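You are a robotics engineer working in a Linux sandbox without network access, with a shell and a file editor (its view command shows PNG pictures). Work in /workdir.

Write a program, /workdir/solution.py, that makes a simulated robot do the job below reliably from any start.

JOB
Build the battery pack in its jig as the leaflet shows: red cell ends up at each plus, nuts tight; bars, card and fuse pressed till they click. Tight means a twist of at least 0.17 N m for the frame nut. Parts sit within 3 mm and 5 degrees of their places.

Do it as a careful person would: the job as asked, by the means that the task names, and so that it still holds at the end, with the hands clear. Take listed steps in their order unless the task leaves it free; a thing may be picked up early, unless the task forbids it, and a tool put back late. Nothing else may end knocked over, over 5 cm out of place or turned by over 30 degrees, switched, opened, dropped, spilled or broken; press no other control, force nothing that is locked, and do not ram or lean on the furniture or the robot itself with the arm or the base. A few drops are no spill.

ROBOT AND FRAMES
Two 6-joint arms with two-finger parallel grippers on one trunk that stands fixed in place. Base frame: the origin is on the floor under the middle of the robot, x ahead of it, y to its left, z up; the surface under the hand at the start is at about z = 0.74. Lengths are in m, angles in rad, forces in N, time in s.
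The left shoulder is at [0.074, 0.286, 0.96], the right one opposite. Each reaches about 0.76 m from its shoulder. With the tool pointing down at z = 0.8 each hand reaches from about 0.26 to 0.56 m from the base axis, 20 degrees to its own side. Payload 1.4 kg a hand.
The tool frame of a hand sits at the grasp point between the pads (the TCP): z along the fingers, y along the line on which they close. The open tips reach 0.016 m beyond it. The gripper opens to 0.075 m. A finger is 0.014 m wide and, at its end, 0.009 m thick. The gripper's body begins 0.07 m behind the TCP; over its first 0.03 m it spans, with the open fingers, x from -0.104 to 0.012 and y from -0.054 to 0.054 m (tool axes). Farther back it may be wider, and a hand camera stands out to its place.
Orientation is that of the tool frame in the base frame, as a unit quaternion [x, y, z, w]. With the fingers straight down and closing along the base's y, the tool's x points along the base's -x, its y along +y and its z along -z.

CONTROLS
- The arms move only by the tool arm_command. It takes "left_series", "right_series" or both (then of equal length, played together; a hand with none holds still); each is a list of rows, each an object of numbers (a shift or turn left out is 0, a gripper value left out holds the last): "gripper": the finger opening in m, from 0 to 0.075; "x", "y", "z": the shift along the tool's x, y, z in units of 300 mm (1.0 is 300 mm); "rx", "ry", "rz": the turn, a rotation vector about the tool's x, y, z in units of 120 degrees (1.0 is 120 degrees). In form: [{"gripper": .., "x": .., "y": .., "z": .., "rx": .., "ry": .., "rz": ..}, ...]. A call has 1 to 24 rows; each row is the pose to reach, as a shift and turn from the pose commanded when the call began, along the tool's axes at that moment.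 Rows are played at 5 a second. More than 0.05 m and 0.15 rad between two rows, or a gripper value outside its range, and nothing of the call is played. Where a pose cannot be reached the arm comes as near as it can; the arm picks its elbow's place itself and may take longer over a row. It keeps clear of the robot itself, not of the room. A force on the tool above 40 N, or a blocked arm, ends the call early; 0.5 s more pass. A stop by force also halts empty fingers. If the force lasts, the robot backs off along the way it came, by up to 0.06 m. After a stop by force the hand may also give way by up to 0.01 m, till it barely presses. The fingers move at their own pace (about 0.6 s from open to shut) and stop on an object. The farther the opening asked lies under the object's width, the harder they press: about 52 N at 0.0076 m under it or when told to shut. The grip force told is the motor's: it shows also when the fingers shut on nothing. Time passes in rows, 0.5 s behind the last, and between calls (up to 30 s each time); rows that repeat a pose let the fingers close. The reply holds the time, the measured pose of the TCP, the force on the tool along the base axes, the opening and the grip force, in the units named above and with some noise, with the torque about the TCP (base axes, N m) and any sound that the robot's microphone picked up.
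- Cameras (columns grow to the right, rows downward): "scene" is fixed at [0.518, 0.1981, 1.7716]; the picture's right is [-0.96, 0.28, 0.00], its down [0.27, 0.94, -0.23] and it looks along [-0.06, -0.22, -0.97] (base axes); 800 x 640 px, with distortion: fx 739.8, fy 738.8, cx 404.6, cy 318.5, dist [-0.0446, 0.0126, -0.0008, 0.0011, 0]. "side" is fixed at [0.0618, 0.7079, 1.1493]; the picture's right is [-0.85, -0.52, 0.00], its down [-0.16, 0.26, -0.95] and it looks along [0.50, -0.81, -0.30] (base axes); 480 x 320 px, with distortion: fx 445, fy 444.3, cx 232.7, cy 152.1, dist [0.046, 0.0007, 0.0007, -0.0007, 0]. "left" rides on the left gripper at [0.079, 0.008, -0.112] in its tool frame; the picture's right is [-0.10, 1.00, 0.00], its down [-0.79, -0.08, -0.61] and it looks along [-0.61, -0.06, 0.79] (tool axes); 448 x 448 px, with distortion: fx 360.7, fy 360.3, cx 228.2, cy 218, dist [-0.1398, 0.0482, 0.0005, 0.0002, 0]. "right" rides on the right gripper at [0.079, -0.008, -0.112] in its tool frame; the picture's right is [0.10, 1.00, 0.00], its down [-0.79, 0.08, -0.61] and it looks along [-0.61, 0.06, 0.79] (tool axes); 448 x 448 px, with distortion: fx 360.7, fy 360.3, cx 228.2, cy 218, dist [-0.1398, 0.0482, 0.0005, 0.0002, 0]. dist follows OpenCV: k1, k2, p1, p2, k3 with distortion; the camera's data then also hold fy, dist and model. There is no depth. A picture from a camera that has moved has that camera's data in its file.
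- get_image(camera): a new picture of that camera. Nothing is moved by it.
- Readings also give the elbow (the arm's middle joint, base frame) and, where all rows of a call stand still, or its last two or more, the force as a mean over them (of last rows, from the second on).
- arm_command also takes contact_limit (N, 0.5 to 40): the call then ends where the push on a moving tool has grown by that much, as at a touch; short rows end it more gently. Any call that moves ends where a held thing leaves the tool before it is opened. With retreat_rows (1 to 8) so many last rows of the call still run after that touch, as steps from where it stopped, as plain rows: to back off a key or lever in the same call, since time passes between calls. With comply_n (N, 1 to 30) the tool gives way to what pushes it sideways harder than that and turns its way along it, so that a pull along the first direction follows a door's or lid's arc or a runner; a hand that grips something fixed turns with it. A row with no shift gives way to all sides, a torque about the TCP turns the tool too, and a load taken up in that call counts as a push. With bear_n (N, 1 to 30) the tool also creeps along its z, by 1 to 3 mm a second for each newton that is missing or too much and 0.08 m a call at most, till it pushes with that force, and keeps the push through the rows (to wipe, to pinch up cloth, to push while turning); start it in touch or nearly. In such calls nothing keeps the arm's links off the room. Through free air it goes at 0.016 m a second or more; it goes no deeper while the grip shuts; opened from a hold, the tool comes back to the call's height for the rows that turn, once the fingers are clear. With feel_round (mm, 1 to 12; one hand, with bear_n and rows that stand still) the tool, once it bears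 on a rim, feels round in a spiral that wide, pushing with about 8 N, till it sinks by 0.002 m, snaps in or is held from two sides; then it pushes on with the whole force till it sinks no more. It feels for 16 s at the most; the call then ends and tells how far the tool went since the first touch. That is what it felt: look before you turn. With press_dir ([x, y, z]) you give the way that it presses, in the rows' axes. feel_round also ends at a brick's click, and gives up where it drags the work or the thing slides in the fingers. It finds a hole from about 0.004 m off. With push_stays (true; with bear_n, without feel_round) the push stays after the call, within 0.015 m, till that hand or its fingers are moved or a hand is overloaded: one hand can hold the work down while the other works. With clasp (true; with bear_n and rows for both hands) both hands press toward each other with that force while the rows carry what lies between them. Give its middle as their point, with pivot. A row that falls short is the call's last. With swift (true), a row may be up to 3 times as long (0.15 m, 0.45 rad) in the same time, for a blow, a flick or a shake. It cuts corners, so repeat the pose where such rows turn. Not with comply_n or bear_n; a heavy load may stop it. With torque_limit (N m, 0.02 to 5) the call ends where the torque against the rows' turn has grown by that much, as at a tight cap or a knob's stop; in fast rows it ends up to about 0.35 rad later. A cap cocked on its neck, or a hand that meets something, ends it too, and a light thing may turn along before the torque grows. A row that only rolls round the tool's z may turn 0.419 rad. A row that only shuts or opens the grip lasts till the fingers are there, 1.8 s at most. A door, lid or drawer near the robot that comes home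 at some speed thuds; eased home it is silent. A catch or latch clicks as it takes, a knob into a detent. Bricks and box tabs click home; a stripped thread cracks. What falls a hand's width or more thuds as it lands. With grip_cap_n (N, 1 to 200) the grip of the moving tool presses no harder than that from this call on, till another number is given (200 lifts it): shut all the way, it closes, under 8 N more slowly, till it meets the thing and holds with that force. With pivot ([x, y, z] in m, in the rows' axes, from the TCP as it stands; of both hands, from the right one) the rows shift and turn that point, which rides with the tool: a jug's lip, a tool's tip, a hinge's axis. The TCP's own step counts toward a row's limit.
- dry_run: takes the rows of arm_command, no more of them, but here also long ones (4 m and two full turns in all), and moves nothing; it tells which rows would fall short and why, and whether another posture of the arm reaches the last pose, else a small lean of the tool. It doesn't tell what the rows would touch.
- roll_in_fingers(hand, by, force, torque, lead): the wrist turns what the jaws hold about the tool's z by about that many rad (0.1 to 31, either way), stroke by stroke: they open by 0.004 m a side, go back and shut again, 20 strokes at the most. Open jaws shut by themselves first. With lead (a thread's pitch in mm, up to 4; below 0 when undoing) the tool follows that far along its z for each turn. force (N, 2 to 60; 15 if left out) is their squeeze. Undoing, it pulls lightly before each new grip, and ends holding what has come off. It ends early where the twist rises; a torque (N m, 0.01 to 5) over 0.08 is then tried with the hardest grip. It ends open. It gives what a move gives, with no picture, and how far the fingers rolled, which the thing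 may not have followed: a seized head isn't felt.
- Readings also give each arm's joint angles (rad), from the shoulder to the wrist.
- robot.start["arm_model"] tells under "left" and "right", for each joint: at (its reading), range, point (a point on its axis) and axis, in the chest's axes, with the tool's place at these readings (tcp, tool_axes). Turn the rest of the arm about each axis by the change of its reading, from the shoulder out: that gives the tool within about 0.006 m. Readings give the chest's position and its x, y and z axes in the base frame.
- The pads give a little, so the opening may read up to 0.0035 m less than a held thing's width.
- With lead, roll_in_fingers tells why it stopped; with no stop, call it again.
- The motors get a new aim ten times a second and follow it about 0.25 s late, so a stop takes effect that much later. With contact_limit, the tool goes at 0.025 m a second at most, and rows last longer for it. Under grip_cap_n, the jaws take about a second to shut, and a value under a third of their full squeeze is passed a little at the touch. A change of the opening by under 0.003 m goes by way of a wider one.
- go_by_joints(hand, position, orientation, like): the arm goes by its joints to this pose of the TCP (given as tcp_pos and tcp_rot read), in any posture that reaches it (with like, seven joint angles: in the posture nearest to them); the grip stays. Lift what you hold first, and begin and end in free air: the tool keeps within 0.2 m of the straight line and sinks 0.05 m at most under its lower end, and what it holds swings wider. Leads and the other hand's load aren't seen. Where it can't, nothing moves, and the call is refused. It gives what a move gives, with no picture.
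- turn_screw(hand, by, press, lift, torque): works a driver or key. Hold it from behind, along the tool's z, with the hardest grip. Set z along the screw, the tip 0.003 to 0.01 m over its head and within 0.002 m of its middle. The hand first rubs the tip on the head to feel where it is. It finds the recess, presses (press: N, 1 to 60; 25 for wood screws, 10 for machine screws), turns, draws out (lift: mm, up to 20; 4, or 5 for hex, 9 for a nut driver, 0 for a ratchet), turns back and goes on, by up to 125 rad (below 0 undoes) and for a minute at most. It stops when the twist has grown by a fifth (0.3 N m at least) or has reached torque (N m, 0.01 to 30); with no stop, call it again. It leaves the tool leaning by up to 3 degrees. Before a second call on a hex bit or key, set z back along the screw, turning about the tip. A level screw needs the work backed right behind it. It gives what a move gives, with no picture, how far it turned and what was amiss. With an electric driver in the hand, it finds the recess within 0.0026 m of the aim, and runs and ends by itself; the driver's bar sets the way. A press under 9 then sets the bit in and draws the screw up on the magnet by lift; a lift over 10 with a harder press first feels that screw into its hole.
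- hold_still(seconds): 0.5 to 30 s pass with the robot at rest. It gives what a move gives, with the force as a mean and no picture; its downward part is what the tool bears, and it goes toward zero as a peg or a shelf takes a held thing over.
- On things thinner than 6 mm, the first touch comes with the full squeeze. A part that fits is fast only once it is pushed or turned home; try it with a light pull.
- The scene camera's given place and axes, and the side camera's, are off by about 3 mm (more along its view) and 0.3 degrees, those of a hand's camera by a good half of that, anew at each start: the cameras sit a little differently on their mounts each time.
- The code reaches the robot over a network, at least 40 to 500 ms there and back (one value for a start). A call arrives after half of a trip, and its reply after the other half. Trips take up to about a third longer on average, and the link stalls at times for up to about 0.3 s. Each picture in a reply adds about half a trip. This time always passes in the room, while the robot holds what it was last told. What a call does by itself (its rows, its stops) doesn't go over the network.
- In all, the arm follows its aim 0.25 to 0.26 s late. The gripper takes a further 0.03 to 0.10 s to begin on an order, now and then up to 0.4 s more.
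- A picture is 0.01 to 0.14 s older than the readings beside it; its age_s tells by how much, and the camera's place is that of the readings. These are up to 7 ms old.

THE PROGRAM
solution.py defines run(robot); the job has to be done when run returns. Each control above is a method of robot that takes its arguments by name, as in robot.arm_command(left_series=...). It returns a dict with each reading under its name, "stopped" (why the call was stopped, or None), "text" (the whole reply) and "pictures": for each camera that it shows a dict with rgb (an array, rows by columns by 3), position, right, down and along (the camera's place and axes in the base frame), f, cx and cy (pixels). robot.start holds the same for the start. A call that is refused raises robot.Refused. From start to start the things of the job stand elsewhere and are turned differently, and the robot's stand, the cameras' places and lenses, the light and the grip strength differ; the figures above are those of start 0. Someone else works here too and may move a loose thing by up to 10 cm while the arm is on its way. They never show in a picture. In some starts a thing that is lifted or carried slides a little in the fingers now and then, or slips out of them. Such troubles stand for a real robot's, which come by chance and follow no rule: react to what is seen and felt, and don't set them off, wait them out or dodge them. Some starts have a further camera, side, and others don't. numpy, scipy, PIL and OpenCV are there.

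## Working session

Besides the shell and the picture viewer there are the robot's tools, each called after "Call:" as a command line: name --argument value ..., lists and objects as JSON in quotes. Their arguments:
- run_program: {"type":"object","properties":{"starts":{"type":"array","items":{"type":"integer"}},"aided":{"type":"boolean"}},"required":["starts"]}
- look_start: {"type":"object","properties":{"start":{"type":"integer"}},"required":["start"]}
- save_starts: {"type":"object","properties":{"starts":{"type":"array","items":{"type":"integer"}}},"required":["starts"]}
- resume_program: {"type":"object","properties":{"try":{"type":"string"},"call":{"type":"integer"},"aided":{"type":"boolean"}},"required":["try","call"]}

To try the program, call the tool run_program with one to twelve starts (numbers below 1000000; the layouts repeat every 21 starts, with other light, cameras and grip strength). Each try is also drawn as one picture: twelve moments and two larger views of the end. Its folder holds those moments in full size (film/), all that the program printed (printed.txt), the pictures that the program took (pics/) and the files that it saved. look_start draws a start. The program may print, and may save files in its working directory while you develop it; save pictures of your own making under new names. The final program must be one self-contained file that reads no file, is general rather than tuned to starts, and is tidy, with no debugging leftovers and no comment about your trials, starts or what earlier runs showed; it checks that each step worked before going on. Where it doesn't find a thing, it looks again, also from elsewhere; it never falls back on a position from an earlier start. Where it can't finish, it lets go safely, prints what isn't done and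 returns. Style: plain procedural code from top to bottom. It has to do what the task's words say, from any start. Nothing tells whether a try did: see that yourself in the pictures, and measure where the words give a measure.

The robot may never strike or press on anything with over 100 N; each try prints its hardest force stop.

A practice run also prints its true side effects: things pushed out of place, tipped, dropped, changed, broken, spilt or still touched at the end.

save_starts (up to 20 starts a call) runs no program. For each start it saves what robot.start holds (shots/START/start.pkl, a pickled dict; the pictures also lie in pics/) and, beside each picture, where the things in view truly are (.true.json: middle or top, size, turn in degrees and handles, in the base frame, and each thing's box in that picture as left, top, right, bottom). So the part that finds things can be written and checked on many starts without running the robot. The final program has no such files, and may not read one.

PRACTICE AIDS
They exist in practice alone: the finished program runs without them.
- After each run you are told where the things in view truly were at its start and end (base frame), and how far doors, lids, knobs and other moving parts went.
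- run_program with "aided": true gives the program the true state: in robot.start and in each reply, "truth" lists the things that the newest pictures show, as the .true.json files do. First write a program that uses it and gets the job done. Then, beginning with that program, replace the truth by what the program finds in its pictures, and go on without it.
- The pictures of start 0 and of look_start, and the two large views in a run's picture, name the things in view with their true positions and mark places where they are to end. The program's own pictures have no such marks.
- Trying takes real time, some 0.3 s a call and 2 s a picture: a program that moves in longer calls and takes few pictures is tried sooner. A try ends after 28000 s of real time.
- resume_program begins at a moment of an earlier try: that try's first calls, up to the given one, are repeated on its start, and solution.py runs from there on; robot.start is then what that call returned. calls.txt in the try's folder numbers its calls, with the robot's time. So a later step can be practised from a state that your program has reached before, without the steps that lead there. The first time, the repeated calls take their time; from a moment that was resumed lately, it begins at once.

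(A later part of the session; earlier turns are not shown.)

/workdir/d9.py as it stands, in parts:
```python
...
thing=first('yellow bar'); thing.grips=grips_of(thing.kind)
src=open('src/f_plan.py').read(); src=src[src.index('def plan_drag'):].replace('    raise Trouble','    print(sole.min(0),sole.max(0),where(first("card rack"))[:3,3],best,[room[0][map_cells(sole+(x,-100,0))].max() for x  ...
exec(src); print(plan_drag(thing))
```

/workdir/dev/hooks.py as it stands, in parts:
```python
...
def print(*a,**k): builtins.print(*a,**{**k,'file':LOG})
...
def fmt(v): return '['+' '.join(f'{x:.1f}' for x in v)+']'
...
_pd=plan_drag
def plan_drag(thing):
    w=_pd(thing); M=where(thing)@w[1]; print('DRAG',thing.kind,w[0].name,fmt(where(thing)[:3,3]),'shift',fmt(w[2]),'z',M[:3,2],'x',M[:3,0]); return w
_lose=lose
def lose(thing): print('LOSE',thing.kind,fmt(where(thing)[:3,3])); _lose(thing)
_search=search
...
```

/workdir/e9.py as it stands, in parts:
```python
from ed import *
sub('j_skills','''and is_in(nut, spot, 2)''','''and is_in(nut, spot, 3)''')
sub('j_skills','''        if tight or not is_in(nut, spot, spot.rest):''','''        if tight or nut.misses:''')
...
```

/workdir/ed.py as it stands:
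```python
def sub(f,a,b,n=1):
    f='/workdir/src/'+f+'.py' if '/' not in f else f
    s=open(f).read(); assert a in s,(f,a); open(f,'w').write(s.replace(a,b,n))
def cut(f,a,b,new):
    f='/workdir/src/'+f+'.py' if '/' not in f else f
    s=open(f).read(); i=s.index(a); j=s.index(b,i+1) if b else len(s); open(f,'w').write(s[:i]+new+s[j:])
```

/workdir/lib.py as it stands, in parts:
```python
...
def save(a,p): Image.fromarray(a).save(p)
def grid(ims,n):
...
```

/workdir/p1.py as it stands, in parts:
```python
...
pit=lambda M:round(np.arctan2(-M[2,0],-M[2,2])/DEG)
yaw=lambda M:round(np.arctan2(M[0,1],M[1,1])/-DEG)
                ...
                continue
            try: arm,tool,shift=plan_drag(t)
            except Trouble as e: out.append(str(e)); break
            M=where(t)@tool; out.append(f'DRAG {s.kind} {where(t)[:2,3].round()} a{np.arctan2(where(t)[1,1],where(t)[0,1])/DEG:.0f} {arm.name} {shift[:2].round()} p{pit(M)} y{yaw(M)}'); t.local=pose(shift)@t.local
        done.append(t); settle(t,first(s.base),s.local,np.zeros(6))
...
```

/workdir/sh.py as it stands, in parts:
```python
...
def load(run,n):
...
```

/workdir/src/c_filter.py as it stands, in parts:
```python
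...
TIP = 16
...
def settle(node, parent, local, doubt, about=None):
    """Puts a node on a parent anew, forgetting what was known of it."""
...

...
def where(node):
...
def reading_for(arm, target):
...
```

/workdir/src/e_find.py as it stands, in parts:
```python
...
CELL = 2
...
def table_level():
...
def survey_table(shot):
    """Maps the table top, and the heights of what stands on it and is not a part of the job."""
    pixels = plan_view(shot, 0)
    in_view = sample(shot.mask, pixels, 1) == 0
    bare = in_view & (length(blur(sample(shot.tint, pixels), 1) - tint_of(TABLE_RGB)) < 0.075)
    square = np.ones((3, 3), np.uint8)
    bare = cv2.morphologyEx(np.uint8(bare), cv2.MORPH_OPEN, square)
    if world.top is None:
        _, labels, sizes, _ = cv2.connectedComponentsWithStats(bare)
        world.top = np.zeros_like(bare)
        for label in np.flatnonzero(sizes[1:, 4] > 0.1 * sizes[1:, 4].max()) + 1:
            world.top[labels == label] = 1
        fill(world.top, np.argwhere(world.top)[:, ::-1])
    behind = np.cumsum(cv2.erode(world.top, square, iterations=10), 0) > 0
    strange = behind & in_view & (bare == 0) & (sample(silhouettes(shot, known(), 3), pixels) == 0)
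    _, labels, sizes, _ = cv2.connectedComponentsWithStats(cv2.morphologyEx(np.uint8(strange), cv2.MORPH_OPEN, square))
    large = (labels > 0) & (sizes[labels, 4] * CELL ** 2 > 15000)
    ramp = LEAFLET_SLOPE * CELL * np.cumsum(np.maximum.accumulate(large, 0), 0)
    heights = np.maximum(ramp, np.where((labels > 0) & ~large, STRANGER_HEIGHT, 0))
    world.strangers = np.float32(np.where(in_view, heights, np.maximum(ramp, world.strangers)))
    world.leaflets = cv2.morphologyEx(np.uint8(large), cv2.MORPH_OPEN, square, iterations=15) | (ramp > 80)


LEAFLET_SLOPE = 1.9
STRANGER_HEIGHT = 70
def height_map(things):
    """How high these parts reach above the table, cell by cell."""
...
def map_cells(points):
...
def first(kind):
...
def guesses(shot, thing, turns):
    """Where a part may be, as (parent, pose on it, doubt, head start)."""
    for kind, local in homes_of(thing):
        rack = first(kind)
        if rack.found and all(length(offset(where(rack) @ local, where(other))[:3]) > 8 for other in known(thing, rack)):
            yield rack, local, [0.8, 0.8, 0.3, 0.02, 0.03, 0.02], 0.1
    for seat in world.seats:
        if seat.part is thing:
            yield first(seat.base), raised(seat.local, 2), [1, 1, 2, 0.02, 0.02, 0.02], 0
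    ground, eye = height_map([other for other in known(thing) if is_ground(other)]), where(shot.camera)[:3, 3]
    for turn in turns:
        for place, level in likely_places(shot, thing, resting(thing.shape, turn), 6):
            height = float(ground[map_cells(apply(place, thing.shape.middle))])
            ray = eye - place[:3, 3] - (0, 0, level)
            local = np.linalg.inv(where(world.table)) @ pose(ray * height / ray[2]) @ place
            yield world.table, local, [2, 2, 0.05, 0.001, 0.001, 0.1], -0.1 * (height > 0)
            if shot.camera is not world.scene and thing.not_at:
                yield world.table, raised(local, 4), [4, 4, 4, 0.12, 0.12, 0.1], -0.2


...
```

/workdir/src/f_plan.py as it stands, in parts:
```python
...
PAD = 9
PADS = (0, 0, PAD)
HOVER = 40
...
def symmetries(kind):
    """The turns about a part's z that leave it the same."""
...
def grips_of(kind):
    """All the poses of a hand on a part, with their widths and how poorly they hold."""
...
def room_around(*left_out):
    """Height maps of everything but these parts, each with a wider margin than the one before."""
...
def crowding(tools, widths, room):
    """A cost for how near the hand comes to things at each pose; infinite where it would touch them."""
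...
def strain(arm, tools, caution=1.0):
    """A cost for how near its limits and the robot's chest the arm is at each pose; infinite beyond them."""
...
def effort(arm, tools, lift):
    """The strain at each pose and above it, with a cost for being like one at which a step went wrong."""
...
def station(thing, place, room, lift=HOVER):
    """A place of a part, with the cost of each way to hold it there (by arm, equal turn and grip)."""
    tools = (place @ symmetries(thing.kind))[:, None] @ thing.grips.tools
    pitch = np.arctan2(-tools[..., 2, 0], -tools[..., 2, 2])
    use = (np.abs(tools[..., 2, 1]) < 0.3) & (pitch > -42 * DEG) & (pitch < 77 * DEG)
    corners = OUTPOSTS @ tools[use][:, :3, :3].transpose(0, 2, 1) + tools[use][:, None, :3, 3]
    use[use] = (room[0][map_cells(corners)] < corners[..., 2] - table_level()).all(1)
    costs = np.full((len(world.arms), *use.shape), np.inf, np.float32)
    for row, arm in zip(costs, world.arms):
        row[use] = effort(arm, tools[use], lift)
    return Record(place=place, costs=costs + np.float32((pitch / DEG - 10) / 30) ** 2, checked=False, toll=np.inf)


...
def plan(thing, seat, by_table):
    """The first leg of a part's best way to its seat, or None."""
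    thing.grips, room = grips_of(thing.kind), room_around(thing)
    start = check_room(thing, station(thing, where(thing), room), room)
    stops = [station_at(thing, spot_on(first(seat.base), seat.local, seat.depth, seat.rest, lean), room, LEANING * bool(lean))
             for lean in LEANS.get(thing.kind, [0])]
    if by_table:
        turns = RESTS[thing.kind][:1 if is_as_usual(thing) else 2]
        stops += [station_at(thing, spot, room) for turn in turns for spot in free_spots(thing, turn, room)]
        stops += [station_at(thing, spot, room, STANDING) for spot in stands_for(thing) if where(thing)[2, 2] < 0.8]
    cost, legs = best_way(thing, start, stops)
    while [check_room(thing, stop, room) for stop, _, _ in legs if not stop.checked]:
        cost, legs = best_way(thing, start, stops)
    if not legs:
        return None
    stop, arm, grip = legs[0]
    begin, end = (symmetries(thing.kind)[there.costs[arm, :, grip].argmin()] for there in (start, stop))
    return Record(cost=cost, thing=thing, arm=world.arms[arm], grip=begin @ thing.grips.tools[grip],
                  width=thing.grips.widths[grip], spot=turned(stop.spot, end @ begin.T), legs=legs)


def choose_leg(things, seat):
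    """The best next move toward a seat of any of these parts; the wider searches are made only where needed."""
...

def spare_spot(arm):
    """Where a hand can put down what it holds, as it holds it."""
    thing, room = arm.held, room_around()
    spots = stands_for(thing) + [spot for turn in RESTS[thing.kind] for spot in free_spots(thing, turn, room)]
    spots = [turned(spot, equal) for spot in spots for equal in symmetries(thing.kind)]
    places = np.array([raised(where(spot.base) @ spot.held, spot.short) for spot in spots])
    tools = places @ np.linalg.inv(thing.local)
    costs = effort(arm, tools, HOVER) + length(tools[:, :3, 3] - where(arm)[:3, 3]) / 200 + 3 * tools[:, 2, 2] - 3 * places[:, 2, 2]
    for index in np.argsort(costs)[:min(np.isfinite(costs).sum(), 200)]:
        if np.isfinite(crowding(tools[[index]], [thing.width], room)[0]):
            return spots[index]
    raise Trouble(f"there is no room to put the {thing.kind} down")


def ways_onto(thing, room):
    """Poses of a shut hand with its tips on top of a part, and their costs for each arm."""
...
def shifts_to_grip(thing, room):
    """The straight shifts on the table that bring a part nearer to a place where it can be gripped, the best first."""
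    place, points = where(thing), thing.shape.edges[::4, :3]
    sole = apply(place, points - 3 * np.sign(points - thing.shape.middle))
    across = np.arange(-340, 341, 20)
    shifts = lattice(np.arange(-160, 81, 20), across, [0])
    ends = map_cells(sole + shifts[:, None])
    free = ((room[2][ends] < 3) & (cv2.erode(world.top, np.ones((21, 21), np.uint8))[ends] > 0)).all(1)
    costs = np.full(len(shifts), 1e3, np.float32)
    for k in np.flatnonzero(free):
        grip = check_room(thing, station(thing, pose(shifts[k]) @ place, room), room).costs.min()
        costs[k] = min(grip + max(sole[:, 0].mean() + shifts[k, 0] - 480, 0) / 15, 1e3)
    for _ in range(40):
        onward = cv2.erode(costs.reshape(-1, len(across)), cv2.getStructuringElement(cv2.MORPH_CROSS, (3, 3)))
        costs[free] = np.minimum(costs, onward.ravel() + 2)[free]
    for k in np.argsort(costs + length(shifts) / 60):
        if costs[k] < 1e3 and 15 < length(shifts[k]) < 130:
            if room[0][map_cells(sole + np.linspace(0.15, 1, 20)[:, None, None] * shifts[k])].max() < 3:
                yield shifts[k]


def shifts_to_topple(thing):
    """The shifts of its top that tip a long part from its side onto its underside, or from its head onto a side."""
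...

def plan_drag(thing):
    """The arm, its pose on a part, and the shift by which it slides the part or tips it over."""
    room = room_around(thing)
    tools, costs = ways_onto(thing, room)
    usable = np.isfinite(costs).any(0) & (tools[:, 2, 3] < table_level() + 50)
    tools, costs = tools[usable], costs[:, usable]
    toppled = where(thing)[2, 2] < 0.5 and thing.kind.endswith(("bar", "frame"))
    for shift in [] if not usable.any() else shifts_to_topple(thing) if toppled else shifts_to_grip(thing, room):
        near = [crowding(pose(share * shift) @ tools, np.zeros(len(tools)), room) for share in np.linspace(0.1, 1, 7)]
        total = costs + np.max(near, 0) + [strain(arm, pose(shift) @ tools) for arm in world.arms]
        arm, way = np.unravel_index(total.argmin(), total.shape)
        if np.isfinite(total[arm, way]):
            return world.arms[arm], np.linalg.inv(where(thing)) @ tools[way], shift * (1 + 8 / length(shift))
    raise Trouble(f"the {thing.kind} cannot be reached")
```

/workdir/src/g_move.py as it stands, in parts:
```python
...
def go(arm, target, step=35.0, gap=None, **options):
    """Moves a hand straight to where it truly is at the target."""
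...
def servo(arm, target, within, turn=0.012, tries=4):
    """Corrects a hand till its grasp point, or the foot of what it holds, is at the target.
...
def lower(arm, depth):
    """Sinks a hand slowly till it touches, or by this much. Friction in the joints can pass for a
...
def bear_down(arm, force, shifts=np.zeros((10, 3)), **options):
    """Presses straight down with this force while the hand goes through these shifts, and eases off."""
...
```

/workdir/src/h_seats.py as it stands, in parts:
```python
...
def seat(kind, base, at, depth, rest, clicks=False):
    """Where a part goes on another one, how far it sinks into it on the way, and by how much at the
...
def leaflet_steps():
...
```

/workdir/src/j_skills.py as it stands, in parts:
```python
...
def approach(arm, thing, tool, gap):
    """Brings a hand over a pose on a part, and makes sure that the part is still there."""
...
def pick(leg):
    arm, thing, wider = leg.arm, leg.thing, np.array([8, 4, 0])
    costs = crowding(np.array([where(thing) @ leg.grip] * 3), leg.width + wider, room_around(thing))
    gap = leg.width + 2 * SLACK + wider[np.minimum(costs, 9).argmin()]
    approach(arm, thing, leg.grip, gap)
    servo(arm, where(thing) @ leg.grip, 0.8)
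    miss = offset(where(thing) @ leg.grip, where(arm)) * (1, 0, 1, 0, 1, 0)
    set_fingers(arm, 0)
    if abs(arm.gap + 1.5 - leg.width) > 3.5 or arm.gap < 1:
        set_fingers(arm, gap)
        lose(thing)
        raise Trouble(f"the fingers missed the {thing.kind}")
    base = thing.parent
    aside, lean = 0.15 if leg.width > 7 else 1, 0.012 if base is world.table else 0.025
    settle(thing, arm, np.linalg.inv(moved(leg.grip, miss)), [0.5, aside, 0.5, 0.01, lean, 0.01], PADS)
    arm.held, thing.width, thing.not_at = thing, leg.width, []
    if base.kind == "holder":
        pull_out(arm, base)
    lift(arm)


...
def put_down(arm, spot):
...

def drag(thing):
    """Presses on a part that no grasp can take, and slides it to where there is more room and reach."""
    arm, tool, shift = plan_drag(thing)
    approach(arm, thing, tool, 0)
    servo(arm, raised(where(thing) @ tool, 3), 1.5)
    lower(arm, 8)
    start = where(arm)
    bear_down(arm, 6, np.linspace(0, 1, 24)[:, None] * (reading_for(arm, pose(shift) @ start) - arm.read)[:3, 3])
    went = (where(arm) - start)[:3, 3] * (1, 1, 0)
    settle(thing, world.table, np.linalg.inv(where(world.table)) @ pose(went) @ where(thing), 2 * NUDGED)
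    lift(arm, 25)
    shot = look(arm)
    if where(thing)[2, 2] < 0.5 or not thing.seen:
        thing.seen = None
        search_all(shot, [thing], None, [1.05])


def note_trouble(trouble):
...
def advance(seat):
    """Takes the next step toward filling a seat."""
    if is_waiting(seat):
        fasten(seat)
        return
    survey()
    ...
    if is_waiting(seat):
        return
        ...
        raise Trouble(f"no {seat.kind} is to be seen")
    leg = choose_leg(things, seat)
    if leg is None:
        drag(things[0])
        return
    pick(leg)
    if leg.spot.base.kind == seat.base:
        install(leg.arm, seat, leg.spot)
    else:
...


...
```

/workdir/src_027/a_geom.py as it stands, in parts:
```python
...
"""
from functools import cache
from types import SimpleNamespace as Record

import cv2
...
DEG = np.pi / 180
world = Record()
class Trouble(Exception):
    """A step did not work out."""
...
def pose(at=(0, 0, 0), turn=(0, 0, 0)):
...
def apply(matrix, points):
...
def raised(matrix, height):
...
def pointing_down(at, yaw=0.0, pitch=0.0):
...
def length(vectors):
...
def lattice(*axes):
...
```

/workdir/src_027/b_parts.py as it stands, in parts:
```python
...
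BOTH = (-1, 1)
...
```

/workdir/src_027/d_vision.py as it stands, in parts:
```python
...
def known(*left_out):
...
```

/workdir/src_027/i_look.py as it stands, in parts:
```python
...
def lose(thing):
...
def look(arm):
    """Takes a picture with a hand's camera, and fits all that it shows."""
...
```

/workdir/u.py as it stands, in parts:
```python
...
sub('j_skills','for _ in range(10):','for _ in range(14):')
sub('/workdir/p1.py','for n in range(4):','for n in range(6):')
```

View /workdir/v/a.png

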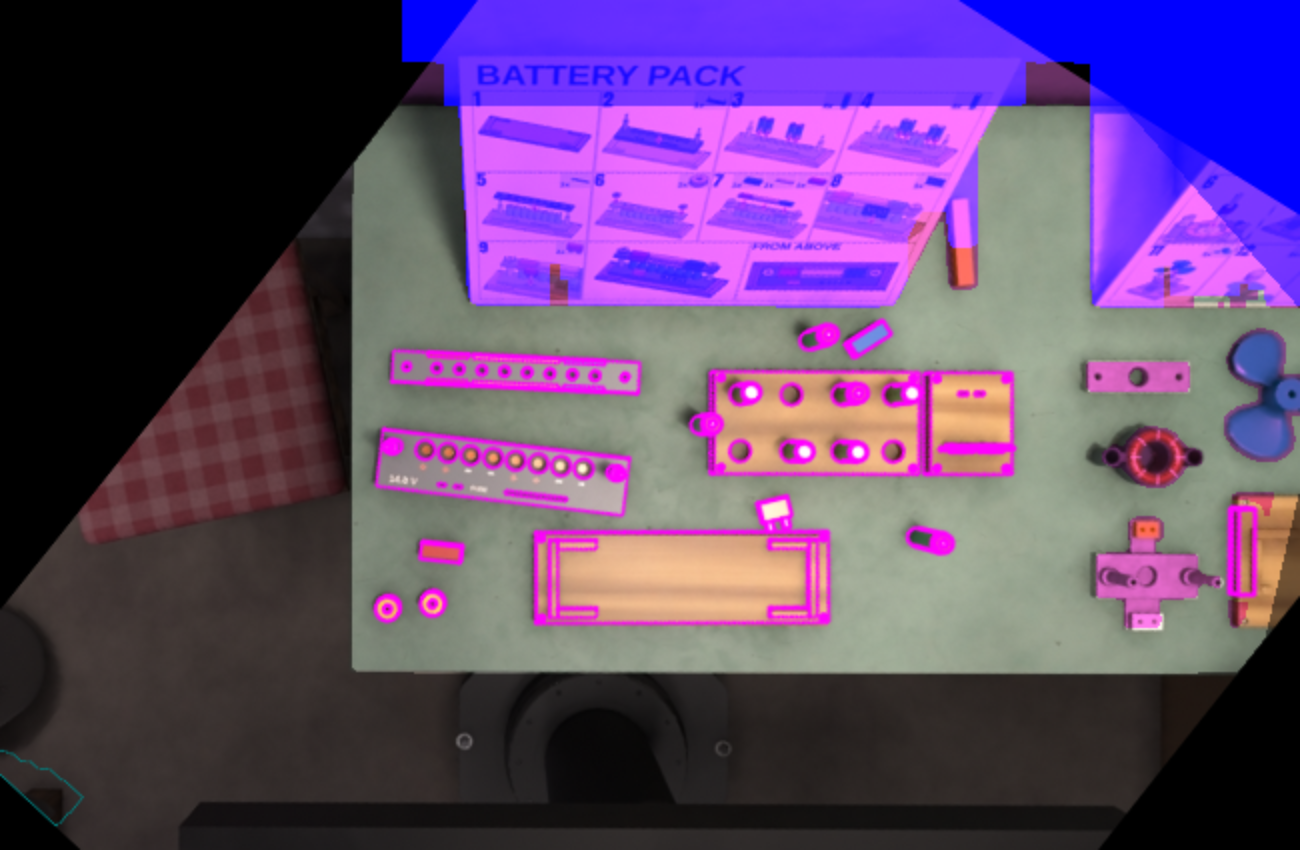

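```bash
cd /workdir && export OMP_NUM_THREADS=1 && python - <<'E'
from ed import *
sub('e_find','''    large = (labels > 0) & (sizes[labels, 4] * CELL ** 2 > 15000)
    ramp = LEAFLET_SLOPE * CELL * np.cumsum(np.maximum.accumulate(large, 0), 0)
    heights = np.maximum(ramp, np.where((labels > 0) & ~large, STRANGER_HEIGHT, 0))
''','''    large = np.uint8((labels > 0) & (sizes[labels, 4] * CELL ** 2 > 15000))
    large = cv2.morphologyEx(large, cv2.MORPH_OPEN, square, iterations=10)
    shadow = cv2.morphologyEx(np.maximum.accumulate(large, 0), cv2.MORPH_CLOSE, np.ones((1, 31), np.uint8))
    ramp = LEAFLET_SLOPE * CELL * np.cumsum(shadow, 0)
    heights = np.maximum(ramp, np.where((labels > 0) & (shadow == 0), STRANGER_HEIGHT, 0))
''')
sub('e_find','''    world.leaflets = cv2.morphologyEx(np.uint8(large), cv2.MORPH_OPEN, square, iterations=15) | (ramp > 80)''','''    world.leaflets = cv2.morphologyEx(large, cv2.MORPH_OPEN, square, iterations=15) | (ramp > 80)''')
sub('e_find','''            yield world.table, local, [2, 2, 0.05, 0.001, 0.001, 0.1], -0.1 * (height > 0)
''','''            remote = first("jig").found and abs(place[1, 3] - where(first("jig"))[1, 3]) > 420
            yield world.table, local, [2, 2, 0.05, 0.001, 0.001, 0.1], -0.1 * (height > 0) - 0.15 * remote
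''')
sub('e_find','''yield world.table, raised(local, 4), [4, 4, 4, 0.12, 0.12, 0.1], -0.2''','''yield world.table, raised(local, 4), [4, 4, 4, 0.12, 0.12, 0.1], -0.2 - 0.15 * remote''')
sub('f_plan','(pitch < 77 * DEG)','(pitch < 72 * DEG)')
sub('f_plan','''def spare_spot(arm):''','''def plan_fetch(thing):
    """A grasp with the hand rolled outward, for a part that is too far off for a square one; or None."""
    room, grips = room_around(thing), grips_of(thing.kind)
    for roll in 0.12, 0.22, 0.32:
        rolled = [pose(PADS, (sign * roll, 0, 0)) @ pose((0, 0, -PAD)) for sign in BOTH]
        ways = np.array([equal @ grips.tools @ turn for equal in symmetries(thing.kind) for turn in rolled]).reshape(-1, 4, 4)
        tools, widths = where(thing) @ ways, np.resize(grips.widths, len(ways)) + 10 * roll
        costs = np.array([effort(arm, tools, HOVER) for arm in world.arms]) + np.resize(grips.costs, len(ways))
        costs[:, tools[:, 2, 2] > -0.5] = np.inf
        usable = np.isfinite(costs).any(0)
        costs[:, usable] += crowding(tools[usable], widths[usable], room)
        arm, way = np.unravel_index(costs.argmin(), costs.shape)
        if np.isfinite(costs[arm, way]):
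            return Record(thing=thing, arm=world.arms[arm], grip=ways[way], width=widths[way], roll=roll, spot=None)
    return None


def spare_spot(arm):''')
sub('f_plan','''width=thing.grips.widths[grip], spot=''','''width=thing.grips.widths[grip], roll=0, spot=''')
sub('j_skills','''[0.5, aside, 0.5, 0.01, lean, 0.01], PADS)''','''[0.5, aside, 0.5, 0.01 + leg.roll / 2, lean, 0.01], PADS)''')
sub('j_skills','''    leg = choose_leg(things, seat)
    if leg is None:
        drag(things[0])
        return
    pick(leg)
    if leg.spot.base.kind == seat.base:
''','''    leg = choose_leg(things, seat) or plan_fetch(things[0])
    if leg is None:
        drag(things[0])
        return
    pick(leg)
    if leg.spot is None:
        look(leg.arm)
        put_down(leg.arm, spare_spot(leg.arm))
    elif leg.spot.base.kind == seat.base:
''')
sub('f_plan','''    raise Trouble(f"the {thing.kind} cannot be reached")''','''    return None''')
sub('j_skills','''    arm, tool, shift = plan_drag(thing)
''','''    way = plan_drag(thing)
    if way is None:
        lose(thing)
        raise Trouble(f"the {thing.kind} cannot be reached")
    arm, tool, shift = way
''')
sub('p1.py','''            try: arm,tool,shift=plan_drag(t)
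            except Trouble as e: out.append(str(e)); break
''','''            f=plan_fetch(t)
            if f:
                M=where(t)@f.grip; a=f.arm; print('fetch',t.kind,where(t)[:2,3].round(),a.name,f.roll,pit(M),yaw(M),apply(f.grip,PADS))
                keep=t.parent,t.local; settle(t,a,np.linalg.inv(f.grip),np.zeros(6)); a.held=t; t.width=f.width; r=a.read; a.read=reading_for(a,M)
                sp=spare_spot(a); a.held=None; a.read=r; settle(t,sp.base,sp.local,np.zeros(6)); out.append(f'FETCH {t.kind} {where(t)[:3,3].round()}'); continue
            try: arm,tool,shift=plan_drag(t)
            except TypeError as e: out.append('UNREACHABLE '+t.kind); break
''')
E
(python t9.py 024_start112 > /tmp/a.txt 2>&1; ONLY="yellow bar" python p1.py 7 >> /tmp/a.txt 2>&1 ) & (ONLY="yellow bar" python p1.py 17; ONLY="frame" python p1.py 0 6 15;  ONLY="fuse" python p1.py 7); wait; cat /tmp/a.txt
```

```text
17 [364.  35.] 15s DRAG yellow bar [ 578. -240.] a-90 right [ 21. 128.] p30 y10 | DRAG yellow bar [ 600. -112.] a-90 right [  0. 128.] p40 y30 | DRAG yellow bar [600.  16.] a-90 left [-85. 106.] p40 y-40 | yellow bar L 1 w16 p20/20 y-90 holder
0 [420. -64.] 2s DRAG frame [639. 116.] a90 left [-128.  -21.] p30 y-20 | frame L 3 w30 p35/35 y-90 holder
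6 [ 365. -108.] 2s DRAG frame [607. -29.] a90 left [-107.   64.] p40 y-30 | frame L 3 w30 p40/40 y-90 holder
15 [421.  24.] 2s DRAG frame [612. 181.] a89 left [-128.    0.] p30 y-40 | frame L 3 w30 p35/35 y-89 holder
7 [358. -38.] 8s DRAG fuse [ 408. -136.] a106 right [   0. -108.] p10 y0 | fuse RR 18 w29 p15/15 y75 node | fuse R 9 w29 p-25/65 y0 holder
024_start112 53 ['yellow 0.68/0.59 [ 705. -306.  737.]', 'card 0.81/0.41 [ 500. -316.  741.]', 'plus c 0.69/0.80 [ 554. -187.  741.]', 'fuse 0.78/0.65 [ 420. -130.  740.]']
7 [358. -38.] 1s yellow bar R 5 w16 p45/45 y90 holderTraceback (most recent call last):
  File "<stdin>", line 62, in <module>
  File "/workdir/ed.py", line 3, in sub
    s=open(f).read(); assert a in s,(f,a); open(f,'w').write(s.replace(a,b,n))
      ~~~~^^^
FileNotFoundError: [Errno 2] No such file or directory: '/workdir/src/p1.py.py'
```

View /workdir/v/a.png

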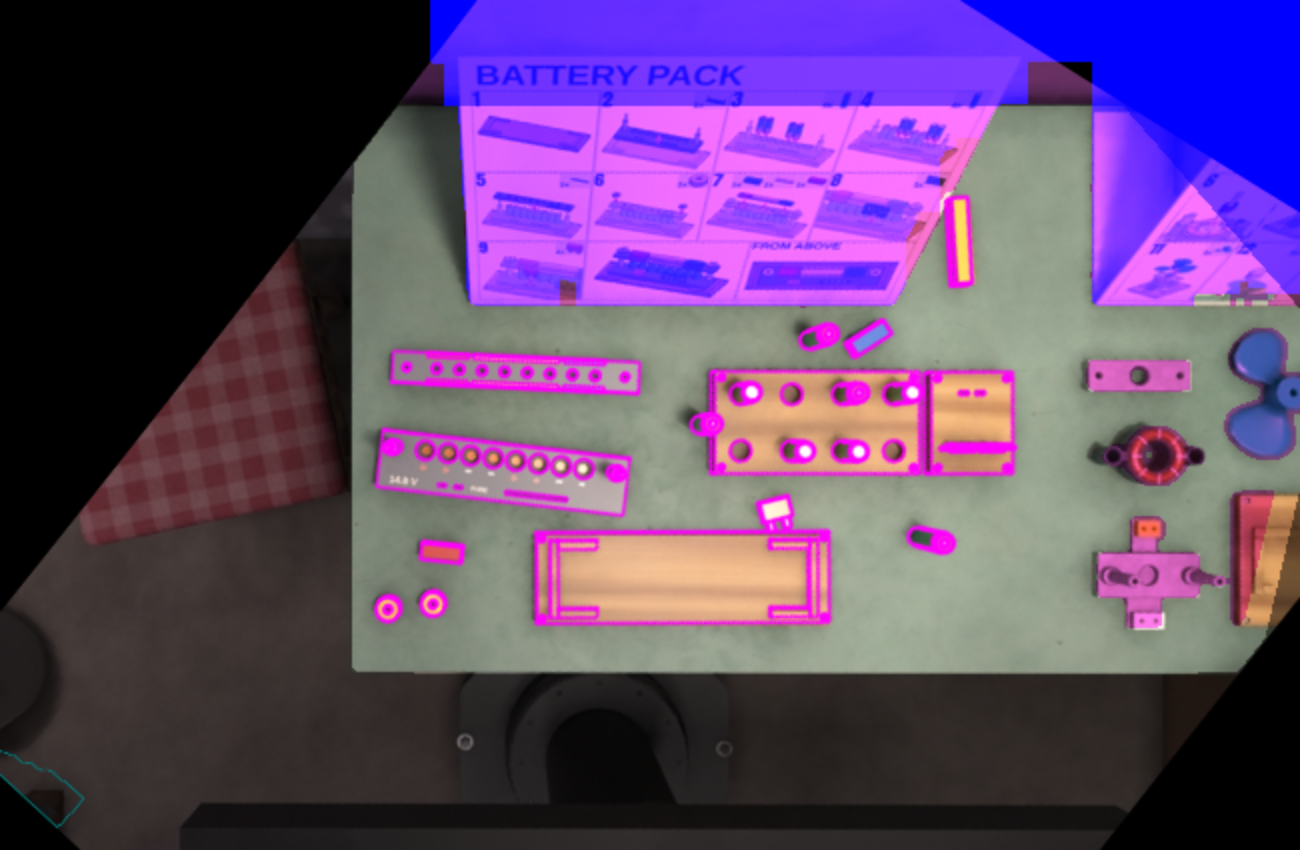

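```bash
cd /workdir && export OMP_NUM_THREADS=1 && python - <<'E'
from ed import *
sub('/workdir/p1.py','''            try: arm,tool,shift=plan_drag(t)
            except Trouble as e: out.append(str(e)); break
''','''            f=plan_fetch(t)
            if f:
                M=where(t)@f.grip; a=f.arm; print('fetch',t.kind,where(t)[:2,3].round(),a.name,f.roll,pit(M),yaw(M),apply(f.grip,PADS))
                keep=t.parent,t.local; settle(t,a,np.linalg.inv(f.grip),np.zeros(6)); a.held=t; t.width=f.width; r=a.read; a.read=reading_for(a,M)
                sp=spare_spot(a); a.held=None; a.read=r; settle(t,sp.base,sp.local,np.zeros(6)); out.append(f'FETCH {t.kind} {where(t)[:3,3].round()}'); continue
            try: arm,tool,shift=plan_drag(t)
            except TypeError as e: out.append('UNREACHABLE '+t.kind); break
''')
E
(ONLY="yellow bar" python p1.py 17; ONLY="frame" python p1.py 0 6 15;  ONLY="fuse" python p1.py 7)
python - <<'E'
from lib import *
world.__dict__.update(pickle.load(open('v/w17.pkl','rb')))
t=first('yellow bar'); print(where(t)[:3,3], np.linalg.inv(where(first('card rack')))@where(t))
a=world.arms[1]
for roll in (0,.12,.22,.32):
  for x in range(540,660,10):
    M=pose((x,-240,755),(0,-roll,0))@pointing_down((0,0,0),np.pi/2)
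    if not np.isfinite(effort(a,M[None],40)) if not setattr(a,'failures',[]) else 0: print(roll,x); break
E
```

```text
fetch yellow bar [ 600. -112.] right 0.12 35 86 [ 0.   0.  17.5]
17 [364.  35.] 7s DRAG yellow bar [ 578. -240.] a-90 right [ 21. 128.] p30 y10 | FETCH yellow bar [ 600. -160.  741.] | yellow bar R 3 w16 p35/35 y90 holder
0 [420. -64.] 2s DRAG frame [639. 116.] a90 left [-128.  -21.] p30 y-20 | frame L 3 w30 p35/35 y-90 holder
6 [ 365. -108.] 2s DRAG frame [607. -29.] a90 left [-107.   64.] p40 y-30 | frame L 3 w30 p40/40 y-90 holder
15 [421.  24.] 2s DRAG frame [612. 181.] a89 left [-128.    0.] p30 y-40 | frame L 3 w30 p35/35 y-89 holder
7 [358. -38.] 8s DRAG fuse [ 408. -136.] a106 right [   0. -108.] p10 y0 | fuse RR 18 w29 p15/15 y75 node | fuse R 9 w29 p-25/65 y0 holder
[ 578.26 -240.34  741.01] [[-1.   -0.    0.   57.92]
 [ 0.   -1.    0.    6.83]
 [ 0.    0.    1.   -0.  ]
 [ 0.    0.    0.    1.  ]]
0 580
0.12 610
0.22 630
```

```bash
cd /workdir && grep -n "DRAG\|SEAT" runs/024_start122/log.txt | cut -c1-200 | tail -22; n=$(grep -n "DRAG yellow" runs/024_start122/log.txt | head -1 | cut -d: -f1); sed -n "$n,+45p" runs/024_start122/log.txt | sed "s/, 'press_dir': \[[^]]*\]//" | cut -c1-230; ls runs/024_start122/*.pkl | tail -40 | tr '\n' ' '
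```

```text
55:SEAT hold 58 real 396
85:SEAT plus 40 real 449
116:SEAT plus 36 real 494
149:SEAT plus 41 real 541
175:SEAT plus 35 real 583
257:SEAT minu 83 real 743
329:SEAT minu 70 real 868
357:SEAT minu 33 real 919
418:SEAT minu 63 real 1028
450:SEAT fram 44 real 1110
596:SEAT nut 247 real 1471
761:SEAT nut 273 real 1890
797:SEAT blue 43 real 1951
798:DRAG yellow bar right [585.0 -222.0 742.2] shift [21.3 127.9 0.0] z [ 0.49  0.09 -0.87] x [-0.85 -0.15 -0.5 ]
DRAG yellow bar right [585.0 -222.0 742.2] shift [21.3 127.9 0.0] z [ 0.49  0.09 -0.87] x [-0.85 -0.15 -0.5 ]
  627 t1147 arm_ l n22 d[-174.7 523.1 110.0] got[-173.6 522.8 110.3] F[1.7 2.1 1.8] gap21.8  
  628 t1151 arm_ r n16 d[388.4 300.6 -167.9] got[387.6 300.2 -167.7] F[-4.3 -0.5 0.5] gap0.1  
  629 look r hand [0.6 0.8 -0.5 -0.0 -0.0 0.1] yellow bar 0.93/0.77[0.1 0.5 -0.0 -0.0 -0.0 -1.0]
  630 t1153 arm_ r n4 d[1.4 -0.6 -20.2] got[1.5 0.8 -20.6] F[-4.2 -0.8 0.0] gap0.1  
  631 look r hand [0.2 0.0 -0.1 0.0 -0.0 0.2] 
  632 t1155 arm_ r n3 d[0.2 -1.1 -16.7] got[0.4 -1.9 -15.6] F[-1.0 0.7 0.5] gap0.1  
  633 t1157 arm_ r n7 d[-0.1 0.0 -8.1] got[4.2 0.5 -3.2] F[2.5 0.2 1.5] gap0.1 {'contact_limit': 5} stopped in row 7 (right hand): the force on the tool changed by as much as was asked; the commanded pose now lies on the row's lin
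  634 t1162 arm_ r n24 d[22.0 129.1 2.2] got[20.6 111.5 -16.1] F[-5.5 -4.0 5.1] gap0.1 {'bear_n': 6} 
  635 t1164 arm_ r n3 d[-10.3 -11.1 -1.1] got[-0.5 0.1 0.5] F[4.5 0.1 4.9] gap0.1  
  636 t1165 arm_ r n4 d[18.5 2.3 13.2] got[7.3 4.3 3.5] F[1.6 -0.5 -0.9] gap0.1  
  637 t1166 arm_ r n3 d[0.1 -0.3 24.8] got[1.7 -0.1 23.8] F[0.7 -0.4 -1.3] gap0.1  
  638 look r hand [1.0 -1.6 1.3 0.0 0.1 0.2] yellow bar!! 0.18/0.09
hold 58, plus 40, plus 36, plus 41, plus 35, minu 83, minu 70, minu 33, minu 63, fram 44, nut 247, nut 273, blue 43 real 1990
runs/024_start122/p0470.pkl runs/024_start122/p0472.pkl runs/024_start122/p0478.pkl runs/024_start122/p0480.pkl runs/024_start122/p0484.pkl runs/024_start122/p0487.pkl runs/024_start122/p0491.pkl runs/024_start122/p0493.pkl runs/024_start122/p0497.pkl runs/024_start122/p0499.pkl runs/024_start122/p0501.pkl runs/024_start122/p0505.pkl runs/024_start122/p0510.pkl runs/024_start122/p0515.pkl runs/024_start122/p0521.pkl runs/024_start122/p0527.pkl runs/024_start122/p0532.pkl runs/024_start122/p0538.pkl runs/024_start122/p0543.pkl runs/024_start122/p0549.pkl runs/024_start122/p0555.pkl runs/024_start122/p0559.pkl runs/024_start122/p0565.pkl runs/024_start122/p0570.pkl runs/024_start122/p0576.pkl runs/024_start122/p0582.pkl runs/024_start122/p0588.pkl runs/024_start122/p0593.pkl runs/024_start122/p0595.pkl runs/024_start122/p0597.pkl runs/024_start122/p0601.pkl runs/024_start122/p0603.pkl runs/024_start122/p0611.pkl runs/024_start122/p0613.pkl runs/024_start122/p0621.pkl runs/024_start122/p0625.pkl runs/024_start122/p0626.pkl runs/024_start122/p0629.pkl runs/024_start122/p0631.pkl runs/024_start122/p0638.pkl 
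```

```bash
cd /workdir && export OMP_NUM_THREADS=1 && python - <<'E'
import pickle,numpy as np
from lib import *
ims=[]
for n in (631,638):
    pic,cam,st=pickle.load(open(f'runs/024_start122/p{n:04d}.pkl','rb')); ims.append(cv2.resize(pic['rgb'],None,fx=1.6,fy=1.6))
save(grid(ims,2),'v/a.png')
E
```

```text
(no output)
```

View /workdir/v/a.png

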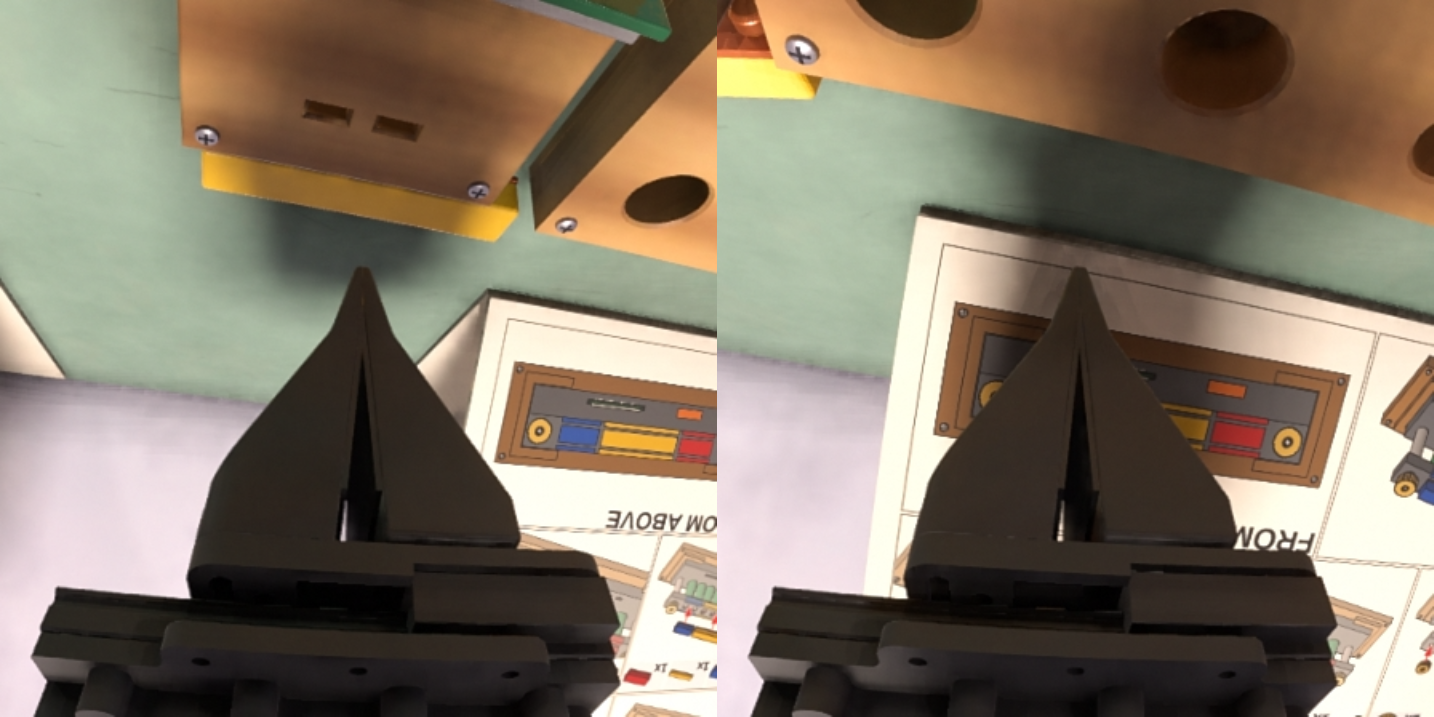

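```bash
cd /workdir && export OMP_NUM_THREADS=1 && python - <<'E'
from ed import *
s=open('src/f_plan.py').read()
s=s[:s.index('def plan_drag(thing):')]+'''def ways_behind(thing, shift, room):
    """Poses of a shut hand that stands with its side just behind a low part, and their costs for each arm."""
    way, middle = shift / length(shift), apply(where(thing), thing.shape.middle)
    back = middle + way * (((apply(where(thing), np.vstack(thing.shape.corners)) - middle) @ way).min() - 15)
    tools, near = [], []
    for side, pitch, aside in lattice(BOTH, np.arange(-20, 65, 10) * DEG, (0, -4, 4, -8, 8)):
        above_tip = (middle[2] - table_level() - 3 - 7 * abs(np.sin(pitch))) / np.cos(pitch)
        tools.append(pointing_down(back + aside * np.cross(way, (0, 0, 1)), np.arctan2(way[1], way[0]) + side * np.pi / 2, pitch)
                     @ pose((0, 0, above_tip - TIP)))
        near.append((pitch / (25 * DEG)) ** 2 + abs(aside) / 2)
    tools = np.array(tools)
    near += crowding(tools, np.zeros(len(tools)), room)
    return tools, np.array([near + effort(arm, tools, HOVER) for arm in world.arms])


def plan_drag(thing):
    """How a part is slid or tipped over: pushed from behind if there is room, else pressed from above. Or None."""
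    room = room_around(thing)
    if height_map([thing]).max() > 45:
        return None
    onto = ways_onto(thing, room)
    toppled = where(thing)[2, 2] < 0.5 and thing.kind.endswith(("bar", "frame"))
    shifts = shifts_to_topple(thing) if toppled else shifts_to_grip(thing, room)[:12]
    for pressed, shift in product((True,) if toppled else (False, True), shifts):
        tools, costs = onto if pressed else ways_behind(thing, shift, room)
        usable = np.isfinite(costs).any(0)
        if usable.any():
            tools = tools[usable]
            near = [crowding(pose(share * shift) @ tools, np.zeros(len(tools)), room) for share in np.linspace(0.1, 1, 7)]
            total = costs[:, usable] + np.max(near, 0) + [strain(arm, pose(shift) @ tools) for arm in world.arms]
            arm, way = np.unravel_index(total.argmin(), total.shape)
            if np.isfinite(total[arm, way]):
                return Record(arm=world.arms[arm], tool=np.linalg.inv(where(thing)) @ tools[way], pressed=pressed,
                              shift=shift * (1 + 8 / length(shift)))
    return None
'''
open('src/f_plan.py','w').write(s)
sub('f_plan','''    for k in np.argsort(costs + length(shifts) / 60):
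        if costs[k] < 1e3 and 15 < length(shifts[k]) < 130:
            if room[0][map_cells(sole + np.linspace(0.15, 1, 20)[:, None, None] * shifts[k])].max() < 3:
                yield shifts[k]
''','''    costs += length(shifts) / 60
    ways = [k for k in np.argsort(costs) if costs[k] < 1e3 and 15 < length(shifts[k]) < 130
            and room[0][map_cells(sole + np.linspace(0.15, 1, 20)[:, None, None] * shifts[k])].max() < 3]
    return [shifts[k] for k in ways if costs[k] < costs[ways[0]] + 5]
''')
sub('a_geom','from functools import cache\n','from functools import cache\nfrom itertools import product\n')
cut('j_skills','def drag(thing):','    went = ','''def drag(thing):
    """Slides a part that no grasp can take to where there is more room and reach."""
    way = plan_drag(thing)
    if way is None:
        lose(thing)
        raise Trouble(f"the {thing.kind} cannot be reached")
    arm = way.arm
    approach(arm, thing, way.tool, 0)
    servo(arm, raised(where(thing) @ way.tool, 3 * way.pressed), 1.2)
    start = where(arm)
    if way.pressed:
        lower(arm, 8)
        bear_down(arm, 6, np.linspace(0, 1, 24)[:, None] * (reading_for(arm, pose(way.shift) @ where(arm)) - arm.read)[:3, 3])
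    else:
        go(arm, pose(way.shift) @ start, 5, contact_limit=12)
        go(arm, pose(-5 * way.shift / length(way.shift)) @ where(arm))
''')
sub('/workdir/p1.py','''            try: arm,tool,shift=plan_drag(t)
            except TypeError as e: out.append('UNREACHABLE '+t.kind); break
''','''            w=plan_drag(t)
            if not w: out.append('UNREACHABLE '+t.kind); break
            arm,tool,shift=w.arm,w.tool,w.shift; out.append('pressed' if w.pressed else 'pushed')
''')
sub('/workdir/dev/hooks.py','''    w=_pd(thing); M=where(thing)@w[1]; print('DRAG',thing.kind,w[0].name,fmt(where(thing)[:3,3]),'shift',fmt(w[2]),'z',M[:3,2],'x',M[:3,0]); return w''',
'''    w=_pd(thing)
    if w: M=where(thing)@w.tool; print('DRAG',w.pressed,thing.kind,w.arm.name,fmt(where(thing)[:3,3]),'shift',fmt(w.shift),'z',M[:3,2],'x',M[:3,0])
    return w''')
E
cat ed.py; sed -n '/^def drag/,/^def note_tr/p' src/j_skills.py
(ONLY="yellow bar" python p1.py 17; ONLY="frame" python p1.py 0 6 15;  ONLY="fuse" python p1.py 7)
```

```text
def sub(f,a,b,n=1):
    f='/workdir/src/'+f+'.py' if '/' not in f else f
    s=open(f).read(); assert a in s,(f,a); open(f,'w').write(s.replace(a,b,n))
def cut(f,a,b,new):
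    f='/workdir/src/'+f+'.py' if '/' not in f else f
    s=open(f).read(); i=s.index(a); j=s.index(b,i+1) if b else len(s); open(f,'w').write(s[:i]+new+s[j:])
def drag(thing):
    """Slides a part that no grasp can take to where there is more room and reach."""
    way = plan_drag(thing)
    if way is None:
        lose(thing)
        raise Trouble(f"the {thing.kind} cannot be reached")
    arm = way.arm
    approach(arm, thing, way.tool, 0)
    servo(arm, raised(where(thing) @ way.tool, 3 * way.pressed), 1.2)
    start = where(arm)
    if way.pressed:
        lower(arm, 8)
        bear_down(arm, 6, np.linspace(0, 1, 24)[:, None] * (reading_for(arm, pose(way.shift) @ where(arm)) - arm.read)[:3, 3])
    else:
        go(arm, pose(way.shift) @ start, 5, contact_limit=12)
        go(arm, pose(-5 * way.shift / length(way.shift)) @ where(arm))
    went = (where(arm) - start)[:3, 3] * (1, 1, 0)
    settle(thing, world.table, np.linalg.inv(where(world.table)) @ pose(went) @ where(thing), 2 * NUDGED)
    lift(arm, 25)
    shot = look(arm)
    if where(thing)[2, 2] < 0.5 or not thing.seen:
        thing.seen = None
        search_all(shot, [thing], None, [1.05])


def note_trouble(trouble):
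fetch yellow bar [ 600. -112.] right 0.12 35 86 [ 0.   0.  17.5]
17 [364.  35.] 7s pressed | DRAG yellow bar [ 578. -240.] a-90 right [ 21. 128.] p30 y10 | FETCH yellow bar [ 600. -160.  741.] | yellow bar R 3 w16 p35/35 y90 holder
0 [420. -64.] 2s pushed | DRAG frame [639. 116.] a90 left [-106.  -85.] p50 y-51 | frame L 3 w30 p35/35 y-90 holder
6 [ 365. -108.] 2s pressed | DRAG frame [607. -29.] a90 left [-107.   64.] p40 y-30 | frame L 3 w30 p40/40 y-90 holder
15 [421.  24.] 2s pressed | DRAG frame [612. 181.] a89 left [-128.    0.] p30 y-40 | frame L 3 w30 p35/35 y-89 holder
7 [358. -38.] 8s pushed | DRAG fuse [ 408. -136.] a106 right [   0. -108.] p0 y0 | fuse RR 18 w29 p15/15 y75 node | fuse R 9 w29 p-25/65 y0 holder
```

```bash
cd /workdir && export OMP_NUM_THREADS=1 && cat > p9.py <<'E'
from lib import *
k=int(sys.argv[1]); kind=sys.argv[2]
world.__dict__.update(pickle.load(open(f'v/w{k}.pkl','rb'))); world.seats=leaflet_steps()
for a in world.arms: a.failures=[]
done=[]
for s in world.seats:
    t=[t for t in known(*done) if t.kind==s.kind][0]
    if s.kind==kind: break
    done.append(t); settle(t,first(s.base),s.local,np.zeros(6))
t.grips=grips_of(kind); room=room_around(t)
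print(where(t)[:3,3],where(first('card rack'))[:3,3],where(first('cell rack'))[:3,3])
for sh in shifts_to_grip(t,room)+[np.array([0,-100.,0]),np.array([0,100.,0])]:
    tools,costs=ways_behind(t,sh,room); print(sh,np.isfinite(costs).sum(),costs.min())
im=np.uint8(np.clip(room[0]*8,0,255)); save(cv2.resize(im[::-1,::-1],None,fx=2,fy=2),'v/a.png')
E
python p9.py 17 "yellow bar"
```

```text
[ 578.26 -240.34  741.01] [ 520.38 -247.5   741.01] [519.74 -94.56 740.99]
[ 20 120   0] 0 inf
[ 20 100   0] 0 inf
[ 40 120   0] 0 inf
[20 80  0] 0 inf
[ 40 100   0] 0 inf
[   0. -100.    0.] 2 6.046608999566386
[  0. 100.   0.] 3 5.799429109699526
```

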